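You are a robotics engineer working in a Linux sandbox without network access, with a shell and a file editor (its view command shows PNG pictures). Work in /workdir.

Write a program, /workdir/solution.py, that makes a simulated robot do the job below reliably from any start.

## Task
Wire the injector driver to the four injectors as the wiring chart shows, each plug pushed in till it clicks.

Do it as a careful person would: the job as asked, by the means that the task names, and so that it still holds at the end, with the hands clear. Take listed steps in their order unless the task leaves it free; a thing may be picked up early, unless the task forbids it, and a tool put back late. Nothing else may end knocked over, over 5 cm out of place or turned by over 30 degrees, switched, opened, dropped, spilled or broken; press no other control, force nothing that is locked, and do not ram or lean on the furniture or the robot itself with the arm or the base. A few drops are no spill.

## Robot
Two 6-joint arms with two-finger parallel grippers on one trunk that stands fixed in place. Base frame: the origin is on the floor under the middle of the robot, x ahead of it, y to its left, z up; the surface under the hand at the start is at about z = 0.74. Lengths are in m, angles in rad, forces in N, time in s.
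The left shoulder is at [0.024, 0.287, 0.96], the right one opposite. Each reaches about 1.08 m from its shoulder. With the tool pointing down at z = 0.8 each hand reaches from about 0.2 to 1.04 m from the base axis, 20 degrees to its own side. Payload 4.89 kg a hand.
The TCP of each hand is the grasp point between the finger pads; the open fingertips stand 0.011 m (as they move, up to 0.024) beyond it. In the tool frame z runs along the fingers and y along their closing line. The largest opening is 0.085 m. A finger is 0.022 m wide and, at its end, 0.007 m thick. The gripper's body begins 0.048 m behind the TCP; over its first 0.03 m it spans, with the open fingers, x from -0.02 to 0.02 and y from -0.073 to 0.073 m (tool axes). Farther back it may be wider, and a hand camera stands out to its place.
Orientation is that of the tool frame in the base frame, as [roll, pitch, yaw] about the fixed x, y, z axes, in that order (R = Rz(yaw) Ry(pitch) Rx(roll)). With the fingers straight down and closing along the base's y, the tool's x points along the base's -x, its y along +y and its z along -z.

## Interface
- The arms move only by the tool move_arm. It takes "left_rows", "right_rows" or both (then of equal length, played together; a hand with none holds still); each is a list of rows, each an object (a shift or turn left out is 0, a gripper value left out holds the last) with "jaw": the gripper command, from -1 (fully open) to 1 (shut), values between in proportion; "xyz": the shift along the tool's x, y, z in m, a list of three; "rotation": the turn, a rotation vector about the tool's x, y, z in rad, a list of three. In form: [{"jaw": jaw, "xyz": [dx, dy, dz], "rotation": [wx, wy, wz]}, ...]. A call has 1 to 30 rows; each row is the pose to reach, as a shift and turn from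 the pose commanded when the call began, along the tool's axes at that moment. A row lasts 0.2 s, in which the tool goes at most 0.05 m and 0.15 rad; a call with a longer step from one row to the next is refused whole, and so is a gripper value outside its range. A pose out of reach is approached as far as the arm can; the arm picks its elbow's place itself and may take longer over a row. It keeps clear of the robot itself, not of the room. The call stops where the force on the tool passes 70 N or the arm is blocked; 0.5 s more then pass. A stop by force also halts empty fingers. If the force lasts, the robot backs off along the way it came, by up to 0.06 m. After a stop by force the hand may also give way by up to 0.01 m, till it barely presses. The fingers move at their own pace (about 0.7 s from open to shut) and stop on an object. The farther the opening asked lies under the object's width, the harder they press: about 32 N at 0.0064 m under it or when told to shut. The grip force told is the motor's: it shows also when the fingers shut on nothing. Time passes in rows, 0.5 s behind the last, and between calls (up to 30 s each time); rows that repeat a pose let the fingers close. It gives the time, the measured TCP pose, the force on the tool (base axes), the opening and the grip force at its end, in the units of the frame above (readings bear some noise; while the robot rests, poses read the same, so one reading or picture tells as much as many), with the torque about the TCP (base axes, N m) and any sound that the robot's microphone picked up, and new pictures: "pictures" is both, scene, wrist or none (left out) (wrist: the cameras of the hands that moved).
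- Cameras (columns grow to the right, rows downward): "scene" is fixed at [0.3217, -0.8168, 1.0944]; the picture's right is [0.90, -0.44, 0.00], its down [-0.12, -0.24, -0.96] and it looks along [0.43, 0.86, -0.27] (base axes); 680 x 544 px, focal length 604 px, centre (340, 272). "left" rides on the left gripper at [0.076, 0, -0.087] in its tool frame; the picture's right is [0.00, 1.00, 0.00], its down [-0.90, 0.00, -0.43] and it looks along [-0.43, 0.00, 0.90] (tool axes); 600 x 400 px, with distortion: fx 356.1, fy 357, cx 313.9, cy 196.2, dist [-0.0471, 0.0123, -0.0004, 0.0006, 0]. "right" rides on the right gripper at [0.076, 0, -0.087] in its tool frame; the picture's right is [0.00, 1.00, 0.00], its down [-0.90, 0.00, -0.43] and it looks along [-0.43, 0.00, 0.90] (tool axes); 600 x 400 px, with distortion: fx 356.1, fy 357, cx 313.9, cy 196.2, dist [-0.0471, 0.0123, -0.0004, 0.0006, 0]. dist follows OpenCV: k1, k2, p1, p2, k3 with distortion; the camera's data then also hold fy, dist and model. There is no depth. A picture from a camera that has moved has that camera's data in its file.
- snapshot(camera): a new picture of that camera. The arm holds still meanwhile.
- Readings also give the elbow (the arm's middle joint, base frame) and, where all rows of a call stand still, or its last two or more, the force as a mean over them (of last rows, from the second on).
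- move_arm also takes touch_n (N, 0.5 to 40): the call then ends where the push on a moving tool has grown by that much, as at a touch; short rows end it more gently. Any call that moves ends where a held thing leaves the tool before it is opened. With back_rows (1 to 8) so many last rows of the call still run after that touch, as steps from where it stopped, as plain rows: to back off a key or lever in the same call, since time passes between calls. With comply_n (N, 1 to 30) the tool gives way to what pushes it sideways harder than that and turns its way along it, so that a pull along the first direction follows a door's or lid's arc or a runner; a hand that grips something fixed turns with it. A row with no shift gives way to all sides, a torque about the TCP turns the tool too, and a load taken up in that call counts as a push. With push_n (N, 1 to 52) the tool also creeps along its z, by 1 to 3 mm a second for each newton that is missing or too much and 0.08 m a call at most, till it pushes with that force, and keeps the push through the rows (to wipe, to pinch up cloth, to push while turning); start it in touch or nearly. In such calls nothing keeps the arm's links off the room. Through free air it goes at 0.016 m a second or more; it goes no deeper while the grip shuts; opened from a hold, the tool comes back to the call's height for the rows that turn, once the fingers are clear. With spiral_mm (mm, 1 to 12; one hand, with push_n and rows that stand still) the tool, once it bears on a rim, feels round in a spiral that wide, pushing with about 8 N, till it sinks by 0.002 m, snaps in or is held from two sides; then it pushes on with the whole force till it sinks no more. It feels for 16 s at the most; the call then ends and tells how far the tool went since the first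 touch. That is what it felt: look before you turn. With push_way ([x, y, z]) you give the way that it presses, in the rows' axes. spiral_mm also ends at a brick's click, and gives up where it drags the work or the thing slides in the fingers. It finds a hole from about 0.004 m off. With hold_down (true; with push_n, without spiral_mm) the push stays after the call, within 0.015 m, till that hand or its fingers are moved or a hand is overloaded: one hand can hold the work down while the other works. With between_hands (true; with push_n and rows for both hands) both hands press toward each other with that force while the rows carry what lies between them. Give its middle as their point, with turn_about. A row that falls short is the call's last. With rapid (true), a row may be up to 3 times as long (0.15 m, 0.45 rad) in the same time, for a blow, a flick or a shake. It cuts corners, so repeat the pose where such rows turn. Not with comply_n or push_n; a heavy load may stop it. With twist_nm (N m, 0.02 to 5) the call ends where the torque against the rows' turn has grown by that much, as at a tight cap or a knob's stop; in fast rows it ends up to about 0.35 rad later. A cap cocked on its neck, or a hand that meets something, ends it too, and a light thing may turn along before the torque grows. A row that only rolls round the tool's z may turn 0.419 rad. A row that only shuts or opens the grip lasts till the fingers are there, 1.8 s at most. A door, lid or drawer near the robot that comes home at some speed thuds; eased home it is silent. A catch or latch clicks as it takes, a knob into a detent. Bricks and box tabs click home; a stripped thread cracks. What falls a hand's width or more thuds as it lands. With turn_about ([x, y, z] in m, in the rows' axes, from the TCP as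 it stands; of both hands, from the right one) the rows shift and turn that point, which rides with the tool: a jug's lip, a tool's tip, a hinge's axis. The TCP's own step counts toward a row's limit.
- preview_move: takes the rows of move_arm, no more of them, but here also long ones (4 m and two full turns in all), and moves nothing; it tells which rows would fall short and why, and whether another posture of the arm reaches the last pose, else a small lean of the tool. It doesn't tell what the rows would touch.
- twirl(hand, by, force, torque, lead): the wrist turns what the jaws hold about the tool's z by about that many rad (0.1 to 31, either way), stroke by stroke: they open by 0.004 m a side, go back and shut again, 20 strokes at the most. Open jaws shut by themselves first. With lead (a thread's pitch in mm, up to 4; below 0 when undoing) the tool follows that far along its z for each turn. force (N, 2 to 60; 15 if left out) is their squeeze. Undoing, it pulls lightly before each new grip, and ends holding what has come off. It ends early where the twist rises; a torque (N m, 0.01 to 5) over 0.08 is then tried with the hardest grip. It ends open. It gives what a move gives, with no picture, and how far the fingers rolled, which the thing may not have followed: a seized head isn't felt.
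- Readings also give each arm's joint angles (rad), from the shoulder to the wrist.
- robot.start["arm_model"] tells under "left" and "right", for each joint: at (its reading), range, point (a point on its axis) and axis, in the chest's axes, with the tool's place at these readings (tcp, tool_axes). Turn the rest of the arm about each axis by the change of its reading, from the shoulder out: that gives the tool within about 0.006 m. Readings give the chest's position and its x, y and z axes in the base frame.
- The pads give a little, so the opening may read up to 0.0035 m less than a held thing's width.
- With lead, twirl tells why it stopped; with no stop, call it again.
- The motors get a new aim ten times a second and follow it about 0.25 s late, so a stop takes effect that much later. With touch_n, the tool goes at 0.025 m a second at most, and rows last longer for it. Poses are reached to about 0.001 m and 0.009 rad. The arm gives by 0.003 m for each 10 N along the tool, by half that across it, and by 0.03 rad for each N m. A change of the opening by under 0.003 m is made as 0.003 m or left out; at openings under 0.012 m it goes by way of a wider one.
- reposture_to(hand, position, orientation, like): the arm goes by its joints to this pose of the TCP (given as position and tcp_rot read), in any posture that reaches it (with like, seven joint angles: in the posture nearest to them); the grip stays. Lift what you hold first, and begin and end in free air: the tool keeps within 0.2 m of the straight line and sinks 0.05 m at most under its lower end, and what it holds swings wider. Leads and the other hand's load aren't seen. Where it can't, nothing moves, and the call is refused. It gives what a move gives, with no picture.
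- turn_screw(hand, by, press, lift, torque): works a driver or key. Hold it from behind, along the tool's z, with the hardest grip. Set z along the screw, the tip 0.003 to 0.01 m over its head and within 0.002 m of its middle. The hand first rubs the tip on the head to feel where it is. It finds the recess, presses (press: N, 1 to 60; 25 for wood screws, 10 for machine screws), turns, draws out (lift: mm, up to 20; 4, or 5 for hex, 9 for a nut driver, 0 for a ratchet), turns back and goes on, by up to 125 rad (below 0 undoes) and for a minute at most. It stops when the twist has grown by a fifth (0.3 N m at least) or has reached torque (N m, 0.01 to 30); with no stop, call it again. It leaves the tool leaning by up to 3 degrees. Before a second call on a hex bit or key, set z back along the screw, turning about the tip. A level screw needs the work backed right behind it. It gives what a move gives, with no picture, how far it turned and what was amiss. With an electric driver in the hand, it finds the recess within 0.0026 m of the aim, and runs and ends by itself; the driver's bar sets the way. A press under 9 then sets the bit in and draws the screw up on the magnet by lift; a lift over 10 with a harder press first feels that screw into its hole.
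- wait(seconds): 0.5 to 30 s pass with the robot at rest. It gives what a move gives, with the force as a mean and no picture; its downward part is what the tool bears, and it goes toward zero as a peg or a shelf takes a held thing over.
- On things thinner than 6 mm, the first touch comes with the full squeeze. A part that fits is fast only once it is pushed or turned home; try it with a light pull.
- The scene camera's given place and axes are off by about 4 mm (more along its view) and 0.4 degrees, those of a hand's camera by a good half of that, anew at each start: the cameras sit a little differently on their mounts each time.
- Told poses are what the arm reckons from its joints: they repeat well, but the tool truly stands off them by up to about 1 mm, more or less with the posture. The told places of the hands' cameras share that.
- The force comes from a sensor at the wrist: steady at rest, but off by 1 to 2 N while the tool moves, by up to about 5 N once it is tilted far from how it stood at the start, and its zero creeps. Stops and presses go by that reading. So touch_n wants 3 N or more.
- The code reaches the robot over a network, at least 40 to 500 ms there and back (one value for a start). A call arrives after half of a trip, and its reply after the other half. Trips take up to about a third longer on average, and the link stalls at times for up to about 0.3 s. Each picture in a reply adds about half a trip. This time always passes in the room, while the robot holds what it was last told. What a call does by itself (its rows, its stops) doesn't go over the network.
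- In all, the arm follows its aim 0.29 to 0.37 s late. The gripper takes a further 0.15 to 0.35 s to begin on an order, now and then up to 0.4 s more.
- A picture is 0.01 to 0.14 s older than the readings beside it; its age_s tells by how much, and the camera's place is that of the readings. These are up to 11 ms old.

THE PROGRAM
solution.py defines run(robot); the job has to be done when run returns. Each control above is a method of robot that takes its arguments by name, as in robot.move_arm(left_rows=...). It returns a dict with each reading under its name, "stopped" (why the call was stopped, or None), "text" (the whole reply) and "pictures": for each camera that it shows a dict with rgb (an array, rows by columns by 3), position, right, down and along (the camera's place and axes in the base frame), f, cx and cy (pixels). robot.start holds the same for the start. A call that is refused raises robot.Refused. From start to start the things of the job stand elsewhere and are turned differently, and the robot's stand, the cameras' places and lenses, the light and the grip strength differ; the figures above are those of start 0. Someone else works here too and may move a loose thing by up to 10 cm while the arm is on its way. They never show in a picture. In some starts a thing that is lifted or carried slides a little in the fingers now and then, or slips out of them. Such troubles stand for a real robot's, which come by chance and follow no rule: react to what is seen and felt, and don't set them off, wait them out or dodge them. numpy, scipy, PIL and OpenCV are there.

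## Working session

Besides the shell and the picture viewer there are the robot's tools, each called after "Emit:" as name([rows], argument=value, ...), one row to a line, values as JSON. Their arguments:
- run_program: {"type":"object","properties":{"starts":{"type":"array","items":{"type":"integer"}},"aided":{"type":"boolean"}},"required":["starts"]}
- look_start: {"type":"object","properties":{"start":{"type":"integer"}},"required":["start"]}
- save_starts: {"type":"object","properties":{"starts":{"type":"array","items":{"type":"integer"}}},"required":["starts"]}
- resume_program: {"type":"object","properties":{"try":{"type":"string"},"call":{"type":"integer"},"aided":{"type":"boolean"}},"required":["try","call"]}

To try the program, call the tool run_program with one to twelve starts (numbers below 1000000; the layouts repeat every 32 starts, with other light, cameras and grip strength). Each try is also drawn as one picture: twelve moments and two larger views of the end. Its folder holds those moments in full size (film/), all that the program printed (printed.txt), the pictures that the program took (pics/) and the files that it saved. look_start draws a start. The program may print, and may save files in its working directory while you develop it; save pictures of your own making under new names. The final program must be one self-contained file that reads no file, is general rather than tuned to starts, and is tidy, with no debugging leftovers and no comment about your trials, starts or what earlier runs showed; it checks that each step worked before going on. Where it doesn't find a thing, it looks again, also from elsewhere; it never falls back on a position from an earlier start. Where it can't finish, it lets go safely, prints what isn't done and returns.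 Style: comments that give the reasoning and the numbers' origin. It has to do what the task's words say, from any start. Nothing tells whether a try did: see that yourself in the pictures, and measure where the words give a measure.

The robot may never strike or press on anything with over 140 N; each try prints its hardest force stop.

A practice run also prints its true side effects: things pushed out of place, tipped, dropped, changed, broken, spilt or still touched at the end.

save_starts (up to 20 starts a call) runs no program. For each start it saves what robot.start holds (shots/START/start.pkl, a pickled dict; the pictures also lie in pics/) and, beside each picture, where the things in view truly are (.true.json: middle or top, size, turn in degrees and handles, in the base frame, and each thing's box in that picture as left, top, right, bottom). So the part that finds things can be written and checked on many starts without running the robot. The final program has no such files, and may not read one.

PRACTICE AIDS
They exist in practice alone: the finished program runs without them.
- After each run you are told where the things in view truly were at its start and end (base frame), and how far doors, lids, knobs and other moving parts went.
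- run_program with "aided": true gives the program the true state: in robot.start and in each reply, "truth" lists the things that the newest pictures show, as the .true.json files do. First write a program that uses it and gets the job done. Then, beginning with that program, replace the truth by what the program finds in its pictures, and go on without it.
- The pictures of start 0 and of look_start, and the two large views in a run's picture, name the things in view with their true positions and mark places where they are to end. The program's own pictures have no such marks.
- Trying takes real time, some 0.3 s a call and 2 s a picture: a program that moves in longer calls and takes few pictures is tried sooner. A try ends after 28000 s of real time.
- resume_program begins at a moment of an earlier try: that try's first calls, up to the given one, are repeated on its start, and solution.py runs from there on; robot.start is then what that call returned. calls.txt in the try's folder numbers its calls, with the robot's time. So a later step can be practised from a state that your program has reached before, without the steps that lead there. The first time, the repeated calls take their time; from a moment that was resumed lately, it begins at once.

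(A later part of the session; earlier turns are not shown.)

```bash
cd /workdir && sed -n 1,440p solution.py
```

```text
"""Wire the injector driver to the four injectors as the wiring chart shows.

Both hand cameras are first calibrated on their own fingers. They then find the two rows of
sockets and read the chart. Lead by lead, upper ones first, the left hand takes the round plug
and the right hand the square one; each plug is lined up with its socket by sight, pushed in till
it clicks and tried with a light pull. A plug that can't be taken where it lies is shifted first.

Every step begins with a new look at the plugs that are in and at those on the bench. So after a
slip or any other setback the hands only have to put down what they hold and look again, and the
job ends only when all eight plugs are seen to be home.

Lengths are in m, angles in rad, forces in N. Sizes and colours of the parts were measured in
calibrated close-up pictures and their forces with the wrist sensor; the figures of the robot
come from its description.
"""
import itertools
from collections import Counter
from dataclasses import dataclass, field, replace
from functools import cache, cached_property

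import cv2
import numpy as np
from scipy import ndimage
from scipy.optimize import least_squares
from scipy.sparse.csgraph import minimum_spanning_tree
from scipy.spatial import cKDTree
from scipy.spatial.transform import Rotation

# ---------------------------------------------------------------- geometry

X, Y, Z = np.eye(3)
DEG = np.pi / 180
HANDS = ("left", "right")
BENCH_GUESS = 0.74          # from the robot's description; the sockets' height refines it


def turn(vector):
    return Rotation.from_rotvec(vector).as_matrix()


def unit(v):
    return v / np.maximum(np.linalg.norm(v, axis=-1, keepdims=True), 1e-12)


def wrap(angle):
    return (angle + np.pi) % (2 * np.pi) - np.pi


class Pose:
    """A rigid frame: origin p and axes R (columns)."""

    def __init__(self, p=(0, 0, 0), R=np.eye(3)):
        self.p, self.R = np.array(p, float), np.array(R, float)

    def __call__(self, points):
        return np.asarray(points) @ self.R.T + self.p

    def __mul__(self, other):
        return Pose(self(other.p), self.R @ other.R)

    def local(self, points):
        return (np.asarray(points) - self.p) @ self.R

    def inverse(self):
        return Pose(-self.p @ self.R, self.R.T)

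    def moved(self, shift):
        return Pose(self.p + shift, self.R)

    def nudged(self, step):
        """Shifted by step[:3] and turned by step[3:], both in its own axes."""
        return self * Pose(step[:3], turn(step[3:]))

    def step_to(self, other):
        return np.r_[self.local(other.p), Rotation.from_matrix(self.R.T @ other.R).as_rotvec()]

    @property
    def heading(self):
        return np.arctan2(self.R[1, 0], self.R[0, 0])


def level(p, heading):
    return Pose(p, turn(heading * Z))


def tool_axes(heading=0.0, pitch=0.0, roll=0.0):
    """Fingers down and the camera looking along heading; pitch swings the fingertips ahead,
    roll swings them to the left."""
    return turn(heading * Z) @ turn(roll * X) @ turn(-pitch * Y) @ np.diag([-1.0, 1.0, -1.0])


# ---------------------------------------------------------------- cameras

# A hand camera's place and axes (right, down, along) in its tool frame, as described.
NOMINAL_MOUNT = Pose([0.0758, 0, -0.087], Rotation.from_euler("xyz", [-0.445, 0, np.pi / 2]).as_matrix())


def camera_at(place, heading=0.0, pitch=0.0):
    """The tool pose that puts its camera at this place."""
    axes = tool_axes(heading, pitch)
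    return Pose(np.asarray(place) - axes @ NOMINAL_MOUNT.p, axes)


def sample(image, pixels):
    """The image's values at these pixels (column, row), interpolated."""
    return ndimage.map_coordinates(image, [pixels[..., 1], pixels[..., 0]], order=1, mode="nearest")


def peak_offset(before, at, after):
    """Where the parabola through three equally spaced values peaks."""
    return np.clip(0.5 * (before - after) / np.minimum(before - 2 * at + after, -1e-9), -1, 1)


# Hue (degrees) at which each lead's colour fades in, is full, still full, and has faded out. The
# bench (205) and the driver's housing (200) lie just short of the blue lead (218).
HUES = {"red": (-25, -15, 14, 24), "yellow": (26, 35, 62, 75),
        "green": (105, 120, 160, 172), "blue": (206, 213, 240, 255)}
COLOURS = tuple(HUES)
BENCH_COLOUR = np.array([0.86, 1.0, 1.09])      # red : green : blue where grey things look grey


def others(colour):
    return [other for other in COLOURS if other != colour]


class View:
    """A picture with the pose of the camera that took it."""

    def __init__(self, picture, camera, white=(1, 1, 1)):
        self.picture, self.camera, self.white = picture, camera, white
        self.rgb = np.asarray(picture["rgb"], np.float32) / np.float32(white)
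        self.grey = self.rgb.mean(2)
        self.K = np.array([[picture["f"], 0, picture["cx"]],
                           [0, picture.get("fy", picture["f"]), picture["cy"]], [0, 0, 1]])
        self.dist = np.array(picture.get("dist", np.zeros(5)), float)

    @cached_property
    def value(self):
        return self.rgb.max(2)

    @cached_property
    def tint(self):
        """For each lead, how much of its colour each pixel has."""
        hue = cv2.cvtColor(cv2.GaussianBlur(self.rgb, (0, 0), 0.6), cv2.COLOR_RGB2HSV)[..., 0]
        chroma = self.value - self.rgb.min(2)
        return {colour: np.float32(chroma * np.interp((hue + 60) % 360 - 60, band, [0, 1, 1, 0]))
                for colour, band in HUES.items()}

    @cached_property
    def mask(self):
        """The leads are 60 to 80 % saturated, in a glare 30 %; the bench 20 %."""
        return {colour: np.float32(tint > 0.25 * self.value + 9) for colour, tint in self.tint.items()}

    def shows(self, points, margin=0):
        pixels = self.project(points)
        return ((pixels > margin) & (pixels < np.subtract(self.grey.shape[::-1], margin + 1))).all(-1)

    def project(self, points, camera=None):
        """The pixels of points in space, by OpenCV's model of the lens."""
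        q = (camera or self.camera).local(points)
        depth = np.maximum(q[..., 2], 1e-4)
        x, y = np.clip(q[..., 0] / depth, -3, 3), np.clip(q[..., 1] / depth, -3, 3)
        k1, k2, p1, p2, k3 = self.dist
        r = x * x + y * y
        gain = 1 + r * (k1 + r * (k2 + r * k3))
        u = x * gain + 2 * p1 * x * y + p2 * (r + 2 * x * x)
        v = y * gain + p1 * (r + 2 * y * y) + 2 * p2 * x * y
        return np.stack([u * self.K[0, 0] + self.K[0, 2], v * self.K[1, 1] + self.K[1, 2]], -1)

    def rays(self, pixels):
        q = cv2.undistortPoints(np.array(pixels, float).reshape(-1, 1, 2), self.K, self.dist)[:, 0]
        return np.c_[q, np.ones(len(q))] @ self.camera.R.T

    def on_plane(self, pixels, point, normal=Z):
        """Where the rays of these pixels meet the plane through point."""
        rays = self.rays(pixels)
        return self.camera.p + rays * ((point - self.camera.p) @ normal / (rays @ normal))[:, None]

    def resample(self, image, points):
        """The image's values at a grid of points in space; 0 outside the picture."""
        pixels = self.project(points).astype(np.float32)
        return cv2.remap(image, pixels[..., 0], pixels[..., 1], cv2.INTER_LINEAR)


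def find_edges(image, pixels, normals, reach):
    """The steepest rise of the image along each normal: its pixel and its slope."""
    steps = np.arange(-reach - 1, reach + 1.01, 0.25)
    profile = sample(image, pixels[:, None] + steps[:, None] * normals[:, None])
    slope = 4 * ndimage.gaussian_filter1d(profile, 3, axis=1, order=1, mode="nearest")
    i, k = np.arange(len(pixels)), slope[:, 4:-4].argmax(1) + 4
    offset = steps[k] + 0.25 * peak_offset(slope[i, k - 1], slope[i, k], slope[i, k + 1])
    return pixels + offset[:, None] * normals, slope[i, k]


def finger_outline(opening):
    """Points on the outline of the open finger pads (tool frame), the edges' directions and
    their outer sides. A pad is 22 x 37.3 x 6.5 mm, with rounded corners at its tip."""
    y = opening / 2
    edges = [([-0.011, y, -0.024], [-0.011, y, 0.004], 14, -X),
             ([-0.007, y, 0.0104], [0.007, y, 0.0104], 8, Z),
             ([0.00914, y + 0.001, 0.0095], [0.00914, y + 0.0055, 0.0095], 6, X),
             ([0.011, y + 0.00645, -0.003], [0.011, y + 0.00645, 0.005], 4, Y),
             ([-0.011, y + 0.0008, -0.0269], [-0.011, y + 0.0024, -0.0269], 3, -Z)]
    rows = [np.array([point, np.subtract(b, a), outside]) * [1, side, 1]
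            for side in (-1, 1) for a, b, count, outside in edges for point in np.linspace(a, b, count)]
    return np.array(rows).transpose(1, 0, 2)


def calibrate_mount(picture, opening):
    """The camera's true pose in the tool frame, from where it sees the open fingers, and the
    share of their outline that agrees. Mounts are off by some 2.5 mm and 0.25 degrees."""
    view = View(picture, NOMINAL_MOUNT)
    bright = cv2.GaussianBlur(view.value, (0, 0), 0.7)
    points, along, outside = finger_outline(opening)
    pixels = view.project(points)
    normals = unit((view.project(points + 0.01 * along) - pixels)[:, ::-1] * [1, -1])
    normals *= np.sign(((view.project(points + 0.001 * outside) - pixels) * normals).sum(1))[:, None]

    # First each finger as a whole: so near the lens, three times the mount's error is 32 pixels.
    shifts = np.mgrid[-32:33, -32:33].reshape(2, -1).T[:, None]
    contrast = np.log((sample(bright, pixels + shifts + 2 * normals) + 10)
                      / (sample(bright, pixels + shifts - 2 * normals) + 10)).clip(-0.3, 0.7)
    found, weight, step = pixels.copy(), np.ones(len(pixels)), np.zeros(6)
    for finger in (points[:, 1] < 0, points[:, 1] > 0):
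        found[finger] += shifts[contrast[:, finger].mean(1).argmax(), 0]

    def miss(step):
        return ((view.project(points, NOMINAL_MOUNT.nudged(step)) - found) * normals).sum(1)

    spread = np.repeat([0.0025, 0.004], 3)
    for loss, reach in (("soft_l1", 4), ("soft_l1", 2), ("cauchy", 2)):
        step = least_squares(lambda s: np.r_[miss(s) * weight / 0.25, s / spread], step,
                             x_scale=0.001, loss=loss, f_scale=1.5).x
        found, slope = find_edges(bright, view.project(points, NOMINAL_MOUNT.nudged(step)), normals, reach)
        weight = slope > 10
    return NOMINAL_MOUNT.nudged(step), np.mean(weight & (abs(miss(step)) < 0.5))


# ---------------------------------------------------------------- sockets

@dataclass(frozen=True)
class Kind:
    """One end of a lead, and the row of sockets that takes it."""
    name: str
    hand: str
    labels: str         # printed by the sockets, from the robot's left to its right
    pitch: float        # from socket to socket
    height: float       # of the sockets over the bench
    width: float        # of the plug's body


ROUND = Kind("round", "left", "ABCD", 0.048, 0.045, 0.016)
SQUARE = Kind("square", "right", "1234", 0.054, 0.128, 0.018)
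KINDS = (SQUARE, ROUND)
MATE = {ROUND: SQUARE, SQUARE: ROUND}
SIDE = {ROUND: 1, SQUARE: -1}                       # the driver stands to the left of the injectors
ENDS = list(itertools.product(COLOURS, KINDS))      # an end of a lead is its colour and its kind


def socket_poses(kind, row):
    """The four sockets of a row. Like the row's, their x points into the face."""
    return [row.moved(row.R[:, 1] * kind.pitch * (1.5 - i)) for i in range(4)]


def face_grid(half, step):
    ticks = np.arange(-round(half / step), round(half / step) + 1) * step
    return ticks[None, :, None] * Y + ticks[:, None, None] * Z


def socket_pattern(kind, grid):
    """How a socket looks: a dark 9.5 mm hole in a grey panel, or a black 13.4 x 8 mm slot with
    a darker lip in a light 22 x 18 mm plate on a black head."""
    y, z = abs(grid[..., 1]), abs(grid[..., 2])

    def inside(distance):
        return np.clip(0.5 - distance / 0.0008, 0, 1)

    if kind is ROUND:
        return np.float32(1 - inside(np.hypot(y, z) - 0.00475))
    return np.float32(inside(np.maximum(y - 0.011, z - 0.009))
                      - 0.3 * inside(np.maximum(y - 0.0077, z - 0.005))
                      - 0.8 * inside(np.maximum(y - 0.0067, z - 0.004)))


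def match_socket(view, kind, socket, reach=0.004, half=0.009):
    """The pixel of the socket expected at this pose, and how well it matches (up to 1). It is
    sought within reach, by a pattern that spans half to each side."""
    step = 0.0004       # about a pixel in the closest views
    pattern = socket_pattern(kind, face_grid(half, step))
    patch = view.resample(view.grey, socket(face_grid(half + reach, step)))
    score = cv2.matchTemplate(patch, pattern, cv2.TM_CCOEFF_NORMED)
    i, j = np.add(np.unravel_index(score[1:-1, 1:-1].argmax(), score[1:-1, 1:-1].shape), 1)
    middle = len(score) // 2
    y, z = j - middle + peak_offset(*score[i, j - 1:j + 2]), i - middle + peak_offset(*score[i - 1:i + 2, j])
    return view.project(socket([0, y * step, z * step])), float(score[i, j])


def find_row(view, kind):
    """A first pose for a row: four dark spots like its sockets, in line at its height and pitch."""
    log = np.log(view.grey + 15)
    spots = []
    for size in (1.5, 2.5, 4.0):        # in pixels, for sockets from 0.7 down to 0.2 m off
        dark = cv2.GaussianBlur(log, (0, 0), 1.6 * size) - cv2.GaussianBlur(log, (0, 0), size)
        spots.append(np.argwhere((dark == ndimage.maximum_filter(dark, 7)) & (dark > 0.04))[:, ::-1])
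    spots = np.vstack(spots)
    if len(spots) < 4:
        return None
    plane = (BENCH_GUESS + kind.height) * Z
    places, scores = [], []
    for place in view.on_plane(spots, plane):
        if 0.08 < view.camera.local(place)[2] < 0.7 and place[0] - view.camera.p[0] > 0.05:
            pixel, score = match_socket(view, kind, level(place, 0), reach=0.002, half=0.012)
            if score > 0.6:
                places.append(view.on_plane(pixel, plane)[0])
                scores.append(score)
    places, scores = np.array(places), np.array(scores)
    best, best_score = None, 0.7
    for first, last in itertools.permutations(places, 2):
        span = first - last
        stretch = abs(np.linalg.norm(span) / (3 * kind.pitch) - 1)
        if stretch > 0.05 or unit(span)[1] < 0.8:       # 5 % is a good 10 mm of error in height
            continue
        near = np.linalg.norm(np.linspace(first, last, 4)[:, None] - places, axis=2) < 0.003
        score = (near * scores).max(1).mean() - stretch
        if near.any(1).all() and score > best_score:
            best, best_score = level((first + last) / 2, np.arctan2(-span[0], span[1])), score
    return best


def refine_row(views, kind, row):
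    """The row's pose from several close views, or None if they don't bear it out."""
    for _ in range(2):
        seen = []
        for view in views:
            for i, socket in enumerate(socket_poses(kind, row)):
                pixel, score = match_socket(view, kind, socket, reach=0.008)
                if score > 0.8:
                    seen.append((view, i, pixel))
        if len(seen) < 6 or len({i for _, i, _ in seen}) < 4:       # all four, and two of them twice
            return None

        def miss(x):
            sockets = socket_poses(kind, level(x[:3], x[3]))
            return np.concatenate([view.project(sockets[i].p) - pixel for view, i, pixel in seen])

        x = least_squares(miss, np.r_[row.p, row.heading], x_scale=0.001, loss="soft_l1").x
        row = level(x[:3], x[3])
    return row if np.median(abs(miss(x))) < 2 else None


# ---------------------------------------------------------------- the chart

def arc(x, y, rx, ry, start, end):
    angles = np.linspace(start, end, 12) * DEG
    return list(zip(x + rx * np.cos(angles), y - ry * np.sin(angles)))


# The labels as pen strokes in a unit square (x to the right, y down).
STROKES = {
    "A": [[(0, 1), (0.5, 0), (1, 1)], [(0.17, 0.7), (0.83, 0.7)]],
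    "B": [[(0, 0.48), (0, 0)] + arc(0.55, 0.24, 0.37, 0.24, 90, -90),
          arc(0.6, 0.74, 0.4, 0.26, 90, -90) + [(0, 1), (0, 0.48), (0.6, 0.48)]],
    "C": [arc(0.55, 0.5, 0.55, 0.5, 35, 325)],
    "D": [[(0, 1), (0, 0)] + arc(0.4, 0.5, 0.6, 0.5, 90, -90) + [(0, 1)]],
    "1": [[(0.05, 0.2), (0.52, 0), (0.52, 1)], [(0, 1), (1, 1)]],
    "2": [arc(0.5, 0.26, 0.48, 0.26, 165, -35) + [(0.15, 0.78), (0, 1), (1, 1)]],
    "3": [arc(0.48, 0.24, 0.46, 0.24, 160, -95), arc(0.5, 0.74, 0.5, 0.26, 95, -165)],
    "4": [[(0.76, 1), (0.76, 0), (0.62, 0), (0, 0.74), (1, 0.74)]],
}


def squared(ink):
    """Ink cropped and stretched to a standard square, with zero mean and unit length."""
    x, y, width, height = cv2.boundingRect(np.uint8(ink > 0.5))
    small = cv2.resize(np.float32(ink[y:y + height, x:x + width]), (24, 24), interpolation=cv2.INTER_AREA)
    small = cv2.GaussianBlur(small, (0, 0), 1.2).ravel()
    return unit(small - small.mean())


def drawn(label):
    """A label in bold print, as squared gives it."""
    lines = [np.int32(np.array(stroke) * [55, 80] + 12) for stroke in STROKES[label]]
    return squared(cv2.polylines(np.zeros((104, 80), np.uint8), lines, False, 1, 15))


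def find_bar(view, colour):
    """The two ends of the longest straight bar of this colour on white card."""
    best, best_length = None, 50
    for contour in cv2.findContours(np.uint8(view.mask[colour]), cv2.RETR_EXTERNAL, cv2.CHAIN_APPROX_NONE)[0]:
        middle, (length, width), angle = cv2.minAreaRect(contour)
        if length < width:
            length, width, angle = width, length, angle + 90
        if length < best_length or not 9 * width < length or cv2.contourArea(contour) < 0.6 * length * width:
            continue
        way = np.array([np.cos(angle * DEG), np.sin(angle * DEG)])
        line = middle + np.linspace(-0.5, 0.5, 21)[:, None] * length * way
        beside = np.vstack([line + side * (width / 2 + 3) * way[::-1] * [1, -1] for side in (-1, 1)])
        card = np.array([np.percentile(sample(view.rgb[..., k], beside), 70) for k in range(3)])
        if card.min() > 0.8 * card.max() and card[2] < 1.14 * card[0]:      # halfway to the bench's blue
            best, best_length = line[[0, -1]], length
    return best


def read_chart(view):
    """For each lead's colour the index of its socket in either row, or None if that isn't clear.
    Each line of the chart is a letter, a coloured bar and a digit."""
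    bars = {colour: find_bar(view, colour) for colour in COLOURS}
    if any(bar is None for bar in bars.values()):
        return None
    for colour, bar in bars.items():        # the reader's left end first
        first, second = view.rays(bar)
        bars[colour] = bar if np.cross(first, second)[2] < 0 else bar[::-1]
    order = sorted(COLOURS, key=lambda colour: -unit(view.rays(bars[colour].mean(0)))[0, 2])
    # Straightened, a bar is 4.4 times as long as the lines are apart.
    ends = np.float32([(x, 60 + 60 * line) for line in range(4) for x in (80, 344)])
    straighten = cv2.findHomography(np.vstack([bars[colour] for colour in order]), ends)[0]
    if straighten is None:
        return None
    sheet = cv2.warpPerspective(view.grey, straighten, (424, 300), flags=cv2.INTER_CUBIC)
    wiring = {colour: {} for colour in COLOURS}
    for kind, column in ((ROUND, 55), (SQUARE, 369)):
        scores = []
        for line in range(4):
            cell = sheet[60 * line + 30:60 * line + 91, column - 30:column + 31]
            marks, count = ndimage.label(cell < np.percentile(cell, [3, 80]).mean())
            central = np.bincount(marks[19:42, 19:42].ravel(), minlength=count + 2)[1:]
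            if central.max() < 30:
                return None
            glyph = squared(marks == central.argmax() + 1)
            scores.append([glyph @ drawn(label) for label in kind.labels])
        # Each label comes once. The best reading has to be a fair match and clearly the best.
        ranked = sorted((sum(scores[line][i] for line, i in enumerate(choice)), choice)
                        for choice in itertools.permutations(range(4)))
        if ranked[-1][0] < 4 * 0.6 or ranked[-1][0] - ranked[-2][0] < 0.15:
            return None
        for colour, i in zip(order, ranked[-1][1]):
            wiring[colour][kind] = i
    return wiring
```

```bash
cd /workdir && sed -n 440,900p solution.py
```

```text
# ---------------------------------------------------------------- plugs

# A plug's frame has its origin in the middle of the coloured body, x toward the nose and, on the
# square plug, z toward the metal latch, which has to be on top in the socket.
BODY = 0.013        # half the body's length
NOSE = 0.010
BOOT = 0.0123
PLUG_RADIUS = 0.008
LEAD_RADIUS = 0.0023


def ring(x, radius):
    angles = np.linspace(0, 2 * np.pi, 24, endpoint=False)
    return np.c_[np.full(24, x), radius * np.cos(angles), radius * np.sin(angles)]


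def grid(xs, ys, zs):
    return np.array(list(itertools.product(xs, ys, zs)), float)


def rounded_box(half, radius):
    corner = np.subtract(half, radius) + radius * unit(grid(*[[0, 1]] * 3)[1:])
    return np.vstack([corner * signs for signs in grid(*[[-1, 1]] * 3)])


BODY_SHAPE = {ROUND: np.vstack([ring(-BODY, 0.0071), ring(-0.0116, 0.008), ring(0.0116, 0.008), ring(BODY, 0.0071)]),
              SQUARE: rounded_box([BODY, 0.009, 0.008], 0.0018)}
BOOT_SHAPE = np.vstack([ring(-BODY, 0.00475), ring(-BODY - BOOT, 0.0029)])


@dataclass(eq=False)
class Plug:
    colour: str
    kind: Kind
    pose: Pose
    quality: float      # share of its outline that the picture bore out
    misfit: float       # mean distance of the outline from the picture's edges, in pixels
    view: View

    @property
    def end(self):
        return self.colour, self.kind

    @cached_property
    def shows_latch(self):
        """The latch shows as a patch without the plug's colour, near the nose."""
        def tint(points):
            return np.percentile(sample(self.view.tint[self.colour], self.view.project(self.pose(points))), 75)

        patch = grid([0.004, 0.006, 0.008], [-0.001, 0, 0.001], [0.0088])
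        plain = grid([-0.009, -0.006, -0.003], [-0.004, 0, 0.004], [0.008])
        return bool(unit(self.pose.local(self.view.camera.p))[2] > 0.4 and tint(patch) < 0.5 * tint(plain))

    @property
    def upright(self):
        return self.kind is ROUND or self.pose.R[2, 2] > 0.7 and self.shows_latch

    @property
    def box(self):
        return self.pose, [-0.024, -0.008, -0.008], [0.022, 0.008, 0.008]


def outline(view, shape, pose):
    """Points of a convex shape on its outline in the picture, their pixels and outward normals."""
    pixels = view.project(pose(shape))
    hull = cv2.convexHull(np.float32(pixels), returnPoints=False)[:, 0]
    hull = np.r_[hull, hull[0]]
    sides = np.diff(pixels[hull], axis=0)
    run_up = np.r_[0, np.cumsum(np.linalg.norm(sides, axis=1))]
    at = np.interp(np.arange(0.1, run_up[-1], 1.5), run_up, np.arange(len(hull)))
    k, share = at.astype(int), at[:, None] % 1
    points = shape[hull[k]] * (1 - share) + shape[hull[k + 1]] * share
    return points, view.project(pose(points)), unit(sides[k, ::-1] * [1, -1])


def clear_of(pixels, rim):
    """Which pixels lie far enough outside another outline for their edge to show."""
    return np.array([cv2.pointPolygonTest(np.float32(rim), (u, v), True) < -2 for u, v in pixels])


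def fit_plug(view, colour, kind, pose, spread, reaches=(4, 3, 2), expected=None):
    """Fit the outlines of the coloured body and of the black boot to the picture, starting from
    pose. spread tells how far the plug may be from the expected pose (shifts, then turns), and
    reaches how many pixels off edges are sought in each round. A plug in plain view gets a quality
    over 0.8 and one between the fingers over 0.55; chance edges give about 0.3."""
    expected = expected or pose
    for reach in reaches:
        body, boot = outline(view, BODY_SHAPE[kind], pose), outline(view, BOOT_SHAPE, pose)
        from_behind = pose.local(view.camera.p)[0] < -0.03
        parts = []
        for (points, pixels, normals), image, seen in (
                (body, -view.tint[colour], clear_of(body[1], boot[1])),
                (boot, view.value + view.tint[colour], clear_of(boot[1], body[1]) | from_behind)):
            found, slope = find_edges(image, pixels, normals, reach)
            weight = (slope > 4) & view.shows(pose(points), 3)
            parts.append([array[seen] for array in (points, normals, found, weight)])
        points, normals, found, weight = (np.concatenate(arrays) for arrays in zip(*parts))

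        def miss(step):
            return ((view.project(expected.nudged(step)(points)) - found) * normals).sum(1)

        def residuals(step):
            # Neighbouring edge points err together, so each counts for little; far ones hardly.
            m = miss(step)
            return np.r_[weight * m / np.sqrt(1 + (2 * m / reach) ** 2), step / spread]

        step = least_squares(residuals, expected.step_to(pose), x_scale=spread, max_nfev=12).x
        pose = expected.nudged(step)
    distance = np.where(weight, abs(miss(step)), 2).clip(0, 2)
    return Plug(colour, kind, pose, np.mean(distance < 1), distance.mean(), view)


def fit_lying(view, colour, kind, pose, reaches=(4, 3, 2)):
    """Fit a plug that lies on the bench, which tells its height better than its size in the
    picture does. A square one that shows no latch may lie on its side."""
    spread = np.array([0.005, 0.005, 0.0002, 0.02, 0.03, 0.3])
    flat = fit_plug(view, colour, kind, pose, spread, reaches)
    if flat.upright:
        return flat
    facing = pose.nudged([0, 0, 0.001, -np.copysign(np.pi / 2, pose.local(view.camera.p)[1]), 0, 0])
    on_side = fit_plug(view, colour, kind, facing, spread[[0, 2, 1, 3, 5, 4]], reaches)
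    return on_side if on_side.shows_latch or on_side.misfit < flat.misfit else flat


def find_plugs(view, colour, bench):
    """The plugs of this colour on the bench, best first; each is fitted as either kind."""
    mask = view.mask[colour]
    holes, _ = ndimage.label(mask == 0)
    solid = np.uint8((mask > 0) | (np.bincount(holes.ravel())[holes] < 500))        # fill the latch in
    # Look where the colour is thicker than a lead, and no thicker than twice a plug.
    thickness = cv2.distanceTransform(solid, cv2.DIST_L2, 5)
    pixels = np.argwhere((thickness > 2.9) & (ndimage.maximum_filter(thickness, 81) < 34))[:, ::-1]
    if not len(pixels):
        return []
    places = view.on_plane(pixels, (bench + PLUG_RADIUS) * Z)
    radius = thickness[pixels[:, 1], pixels[:, 0]] * view.camera.local(places)[:, 2] / view.K[0, 0]
    places = places[(radius > 0.004) & (radius < 0.015)]
    places = places[np.unique(np.round(places[:, :2] / 0.003), axis=0, return_index=True)[1]][:600]
    if not len(places):
        return []

    # What a plug shows: a body of its colour with none beside it, a black boot, and its lead.
    black = np.float32(view.value < 0.6 * np.percentile(view.value, 60)) * (1 - mask)
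    around = np.vstack([grid([-0.01, 0, 0.01], [-0.016, 0.016], [0]), grid([0.023], [-0.005, 0, 0.005], [0])])
    probes = [(mask, grid([-0.011, -0.004, 0.004, 0.011], [-0.0055, 0.0055], [0.003])),
              (black, grid([-0.023, -0.0205, -0.018], [-0.001, 0.001], [0.001])),
              (1 - mask, around),
              (cv2.dilate(mask, np.ones((3, 3))), grid([-0.034, -0.031], [0], [0]))]
    headings = np.arange(0, 360, 10) * DEG
    turns = Rotation.from_rotvec(headings[:, None] * Z).as_matrix()
    score = np.prod([0.15 + 0.85 * sample(image, view.project(
        places[:, None, None] + np.einsum("hij,pj->hpi", turns, points))).mean(2) for image, points in probes], 0)
    plugs = []
    while score.max() > 0.3 and len(plugs) < 4:
        i, k = np.unravel_index(score.argmax(), score.shape)
        score[np.linalg.norm(places - places[i], axis=1) < 0.018] = 0
        plugs.append({kind: fit_lying(view, colour, kind, level(places[i], headings[k])) for kind in KINDS})
    plugs = [fits for fits in plugs if max(plug.quality for plug in fits.values()) > 0.55]
    return sorted(plugs, key=lambda fits: min(plug.misfit for plug in fits.values()))


# ---------------------------------------------------------------- the work place

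LEAD_LENGTH = 0.515         # between the middles of a lead's plugs when it lies straight
TAUT = LEAD_LENGTH - 0.01   # the same with its kinks left in
TETHER = 0.44               # how far a plugged lead reaches after its bend at the socket
HANG = 0.48                 # how far a lead hangs down from a plug that is held level
FRONT = -0.24               # the bench's edge is 0.29 before the sockets; plugs are put no nearer it
HANDS_APART = 0.3           # two cameras and two wrists have to fit between the hands
PAD_HALF, PAD_THICKNESS = 0.011, 0.008

# Boxes (back, half width, top) behind each row's face: the housing or rail, and its bolted foot.
FIXTURES = {ROUND: [(0.1, 0.104, 0.08), (0.1, 0.125, 0.012)],
            SQUARE: [(0.07, 0.107, 0.049), (0.07, 0.095, 0.142), (0.07, 0.13, 0.012)]}


def tip_reach(opening):
    """How far the fingertips stand beyond the TCP. They swing on links 57.5 mm long, from the
    11 mm told for the open hand to the 24 mm told as the most."""
    return np.sqrt(0.0575 ** 2 - (opening / 2 - 0.0057) ** 2) - 0.0333


@cache
def gripper_hull(opening):
    """Points all over the outside of the fingers, knuckles, wrist and camera (tool frame)."""
    tip, pad = tip_reach(opening), opening / 2 + PAD_THICKNESS
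    edge = np.array([(PAD_HALF, pad, tip), (PAD_HALF, pad, tip - 0.018), (0.014, pad + 0.012, tip - 0.038),
                     (0.02, pad + 0.023, tip - 0.05), (0.02, 0.066, -0.07)])
    edge = np.linspace(edge[:-1], edge[1:], 8).reshape(-1, 3)
    wrist = [ring(z, 0.056)[::2, ::-1] for z in np.linspace(-0.08, -0.16, 7)]
    camera = grid([0.06, 0.08, 0.1], [-0.02, 0.02], [-0.12, -0.1, -0.08])
    return np.vstack([edge * signs for signs in grid([-1, 1], [-1, 1], [1])] + wrist + [camera])


def clearance(points, boxes):
    """The least distance of the points from the boxes, each a frame and two corners."""
    return min((np.linalg.norm(frame.local(points) - frame.local(points).clip(low, high), axis=1).min()
                for frame, low, high in boxes), default=1)


class Site:
    """The fixed things. The frame lies on the bench, midway between the outermost sockets; its x
    points into their faces."""

    def __init__(self, rows):
        self.rows, self.wiring = rows, None
        self.bench = np.mean([row.p[2] - kind.height for kind, row in rows.items()])
        middle = (socket_poses(ROUND, rows[ROUND])[0].p + socket_poses(SQUARE, rows[SQUARE])[-1].p) / 2
        self.frame = level([*middle[:2], self.bench], np.mean([row.heading for row in rows.values()]))
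        self.boxes = [(row, [0, -half, -1], [back, half, top - kind.height])
                      for kind, row in rows.items() for back, half, top in FIXTURES[kind]]
        self.boxes.append((self.frame, [0.1, -1, 0], [1, 1, 1]))       # the chart stands back there

    def viewpoint(self, place, pitch):
        return camera_at(self.frame(place), self.frame.heading, pitch * DEG)

    def socket(self, colour, kind):
        return socket_poses(kind, self.rows[kind])[self.wiring[colour][kind]]

    def seat(self, colour, kind, out=0.0):
        """The pose of a plug that is home, or that far short of it."""
        return self.socket(colour, kind) * Pose(-(BODY + out) * X)

    def is_home(self, plug):
        """Within 2 mm, twice the error of a sighting."""
        return self.seat(*plug.end).local(plug.pose.p)[0] > -0.002

    def plug_boxes(self, ends):
        """The room that plugs take in their sockets, with the stiff first piece of their leads."""
        return [(self.socket(*end), [-0.07, -0.009, -0.009], [0, 0.009, 0.009]) for end in ends]

    @cached_property
    def bows(self):
        """The ground plan of each lead once it is wired. It is stiff, so it leaves both sockets
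        straight and stands out in half an ellipse; its sag takes a twentieth of its length."""
        bows, angles = {}, np.linspace(0, np.pi, 25)[:, None]
        for colour in COLOURS:
            first, last = (self.seat(colour, kind).p[:2] for kind in KINDS)
            across = (first + last) / 2 + np.cos(angles) * (first - last) / 2
            curves = across - np.arange(0, 0.3, 0.002)[:, None, None] * np.sin(angles) * self.frame.R[:2, 0]
            lengths = np.linalg.norm(np.diff(curves, axis=1), axis=2).sum(1)
            bows[colour] = np.float32(curves[abs(lengths - 0.97 * LEAD_LENGTH).argmin()])
        return bows

    def front_of(self, colours):
        """How far the bows of these leads come forward, as the frame's x."""
        return min((((self.bows[colour] - self.frame.p[:2]) @ self.frame.R[:2, 0]).min() for colour in colours),
                   default=0)

    def outside_bows(self, point, colours):
        """How far outside the bows of these leads a point lies; negative inside one."""
        return -max((cv2.pointPolygonTest(self.bows[colour], point[:2], True) for colour in colours), default=-1)


# ---------------------------------------------------------------- how the leads lie

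def lying_over(view, colour):
    """The leads that cut this one's picture in pieces, once for each cut: they lie over it."""
    contours = cv2.findContours(np.uint8(view.mask[colour]), cv2.RETR_EXTERNAL, cv2.CHAIN_APPROX_NONE)[0]
    pieces = sorted((contour[:, 0] for contour in contours if len(contour) > 40), key=len)[-12:]
    widths, cuts = np.zeros((len(pieces) + 1,) * 2), {}
    for i, j in itertools.combinations(range(len(pieces)), 2):
        distance, nearest = cKDTree(pieces[i]).query(pieces[j])
        k = distance.argmin()
        widths[i, j], cuts[i, j] = distance[k], np.linspace(pieces[i][nearest[k]], pieces[j][k], 30)
    for pair in np.argwhere(minimum_spanning_tree(widths * (widths < 130)).toarray()):
        shares = {other: sample(view.mask[other], cuts[min(pair), max(pair)]).mean() for other in others(colour)}
        if sum(shares.values()) > 0.3:
            yield from (other for other, share in shares.items() if share > 0.12)


class Layout:
    """What views of the bench show of the loose ends, each a colour and a kind."""

    def __init__(self, site, ends):
        self.site, self.ends = site, ends
        self.colours = [colour for colour in COLOURS if any((colour, kind) in ends for kind in KINDS)]
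        self.views = []
        self.spots = {colour: [] for colour in self.colours}    # each spot: the sightings of one plug
        self.plugs = {}                                         # by colour and kind
        self.over = Counter()                                   # sightings of an upper lead over a lower

    def add(self, view):
        self.views.append(view)
        self.over.update((upper, lower) for lower in COLOURS for upper in lying_over(view, lower))
        for colour, spots in self.spots.items():
            seats = [self.site.seat(colour, kind).p for kind in KINDS if (colour, kind) not in self.ends]
            for fits in find_plugs(view, colour, self.site.bench):
                place = fits[ROUND].pose.p
                x, y, _ = self.site.frame.local(place)
                if not (-0.32 < x < 0 and abs(y) < 0.56) or any(
                        np.linalg.norm(view.on_plane(view.project(place), seat) - seat) < 0.015 for seat in seats):
                    continue        # not on the open bench, or only seen against it from a socket
                same = [spot for spot in spots if np.linalg.norm(spot[0][ROUND].pose.p - place) < 0.015]
                if same:
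                    same[0].append(fits)
                else:
                    spots.append([fits])
            self.plugs[colour] = self.tell_apart(spots, [kind for kind in KINDS if (colour, kind) in self.ends])

    def tell_apart(self, spots, kinds):
        """Which spot is which end: by the fit of its outline, and by whether it shows a latch. On
        its side a square plug looks much like a round one; then the side of the bench decides."""
        def best(spot, kind):
            return min((fits[kind] for fits in spot), key=lambda plug: (not plug.upright, plug.misfit))

        def merit(spot, kind):
            if spot is None:
                return 0
            latch = np.mean([fits[SQUARE].shows_latch for fits in spot])
            plug = best(spot, kind)
            return (2 - plug.misfit + 0.1 * len(spot) + 0.3 * (latch if kind is SQUARE else 1 - latch)
                    + SIDE[kind] * self.site.frame.local(plug.pose.p)[1].clip(-0.15, 0.15))

        choice = max(itertools.permutations(spots + [None] * len(kinds), len(kinds)),
                     key=lambda choice: sum(map(merit, choice, kinds)))
        return {kind: best(spot, kind) for spot, kind in zip(choice, kinds) if spot}

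    def lacks(self, colour):
        return any((colour, kind) in self.ends and kind not in self.plugs[colour] for kind in KINDS)

    def boxes(self, colours):
        return [plug.box for colour in colours for plug in self.plugs[colour].values()]

    @cached_property
    def traces(self):
        """The ground plan of each lead, as points 2 mm apart."""
        traces = {}
        for colour in self.colours:
            points = [np.zeros((0, 3))]
            for view in self.views:
                pixels = np.argwhere(cv2.erode(view.mask[colour], np.ones((3, 3))))[:, ::-1]
                if len(pixels):
                    points.append(view.on_plane(pixels, (self.site.bench + LEAD_RADIUS) * Z))
            traces[colour] = cKDTree(np.unique(np.round(np.vstack(points)[:, :2] / 0.002), axis=0) * 0.002)
        return traces

    def gap(self, points, colours):
        """How far each point is from the nearest lead of these colours, seen from above."""
        return np.min([self.traces[colour].query(points[..., :2], distance_upper_bound=0.06)[0] for colour in colours]
                      + [np.full(points.shape[:-1], 0.06)], 0)


def leads_at(view, points, colours):
    """Whether a lead of these colours shows at each point."""
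    pixels = view.project(points)
    return sum((sample(view.mask[colour], pixels) for colour in colours), np.zeros(len(points))) > 0.5


# ---------------------------------------------------------------- grips

HOVER = 0.06        # from this far short of a plug, the hand's camera has it in mid-picture


@dataclass(frozen=True)
class Grip:
    """A way to take a plug from above."""
    width: float        # of the plug between the pads
    depth: float        # how far the fingertips reach past its axis
    pitch: float
    yaw: float = 0.0    # of the tool against the plug; at 0 the camera is over the lead
    back: float = 0.0   # from the middle of the body to the middle of the pads

    @property
    def opening(self):
        return self.width + 0.008       # 4 mm a side is twice the error of a close sighting

    def tool(self, plug):
        heading = plug.heading + self.yaw
        axes = tool_axes(heading, self.pitch)
        return Pose(level(plug.p, heading)(-self.back * X), axes) * Pose((self.depth - tip_reach(self.width)) * Z)

    def room(self, plug, boxes):
        """The gripper's least distance from the boxes on its way in."""
        hull = np.vstack([gripper_hull(self.opening) - short * Z for short in (0, HOVER / 2, HOVER)])
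        return clearance(self.tool(plug)(hull), boxes)


def side_grip(kind, pitch, tips=0.001):
    """The firm grip, with the lowest corner of the fingertips this high over the bench. The pads
    sit a little back, so that the hand stays off the socket's face when the plug is home."""
    depth = (PLUG_RADIUS - tips - PAD_HALF * np.sin(pitch)) / np.cos(pitch)
    return Grip(kind.width, depth, pitch, back=0.003)


def end_grip(pitch, yaw, back=0.0):
    """A pinch on the two ends of the body, lightly down on the nose and the boot (4.75 mm in radius).
    It is good enough to shift a plug, and needs no room beside it."""
    return Grip(2 * BODY, -0.0044, pitch, yaw, back)


def boot_grip(pitch):
    """For shifting a plug whose body lies too close to something."""
    return replace(side_grip(ROUND, pitch), width=0.009, back=BODY + PAD_HALF + 0.002)


def rolling_grips(heading):
    """Two pinches on the ends of a square plug, 80 degrees apart about its axis: from one to the
    other it tips onto its next face. They keep off the corners of its nose, 7.8 mm out."""
    yaw = -np.copysign(np.pi / 2, heading)
    return [replace(end_grip(pitch * DEG, yaw), depth=-0.008) for pitch in (40, -40)]


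# Best first. Leaning by more than 25 degrees, the pinch would squeeze a round plug out sideways.
EASY_GRIPS = [end_grip(pitch * DEG, yaw * DEG) for pitch in (10, 18, 0) for yaw in (-90, 90)]
SHIFTING_GRIPS = (EASY_GRIPS + [boot_grip(pitch * DEG) for pitch in (0, 15, 30)]
                  + [end_grip(pitch * DEG, yaw * DEG, back) for yaw in (-90, 90)
                     for pitch, back in ((10, 0.007), (18, 0.007), (25, 0), (25, 0.007), (-15, 0))])


def beside(plug):
    """Points beside a plug where a lead would come under the fingers of the side grip."""
    aside = np.linspace(0.01, 0.019, 5)
    points = grid(np.linspace(-0.014, 0.008, 7), np.r_[aside, -aside], [LEAD_RADIUS - PLUG_RADIUS])
    return level(plug.p, plug.heading)(points)


# ---------------------------------------------------------------- planning

@dataclass
class Progress:
    """What is known of the job so far, mostly by end."""
    lean: dict = field(default_factory=dict)            # the tool's pitch that reaches the socket
    plugged: set = field(default_factory=set)
    balked: set = field(default_factory=set)            # couldn't be taken where it lies
    failed: Counter = field(default_factory=Counter)    # tries to take it, since the lead was last laid out
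    shifted: Counter = field(default_factory=Counter)
    missed: set = field(default_factory=set)            # ends with a grip that didn't hold them
    over: Counter = field(default_factory=Counter)      # as in Layout, with older sightings fading
    rolls: Counter = field(default_factory=Counter)     # by colour, since the lead was last laid out
    setbacks: Counter = field(default_factory=Counter)  # by colour

    @property
    def wired(self):
        return [colour for colour in COLOURS if all((colour, kind) in self.plugged for kind in KINDS)]

    def firm_grip(self, plug):
        grip = side_grip(plug.kind, self.lean[plug.end])
        return grip if plug.upright else replace(grip, width=0.017)     # 16 or 18 mm, as it comes


def sweeps(mate, start, places, point):
    """For each new place of a plug, whether its lead would be drawn over this point, or onto it."""
    def left_of(a, b):
        return np.cross(unit(b - a), point - a)[..., 2]

    sides = np.array(np.broadcast_arrays(left_of(mate, start), left_of(start, places), left_of(places, mate)))
    beyond = np.linalg.norm(places - mate, axis=1) > np.linalg.norm(point - mate)
    return (abs(np.sign(sides).sum(0)) == 3) | beyond & (abs(sides[2]) < 0.02)


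class Planner:
    """Decides, from one overview, in which order to work and where to put plugs. Wherever it
    appears, wired holds the leads that will be wired by the time a plug is wanted."""

    def __init__(self, site, layout, progress):
        self.site, self.layout, self.progress = site, layout, progress

    def fixed_boxes(self, wired):
        return self.site.boxes + self.site.plug_boxes(self.progress.plugged | set(itertools.product(wired, KINDS)))
```

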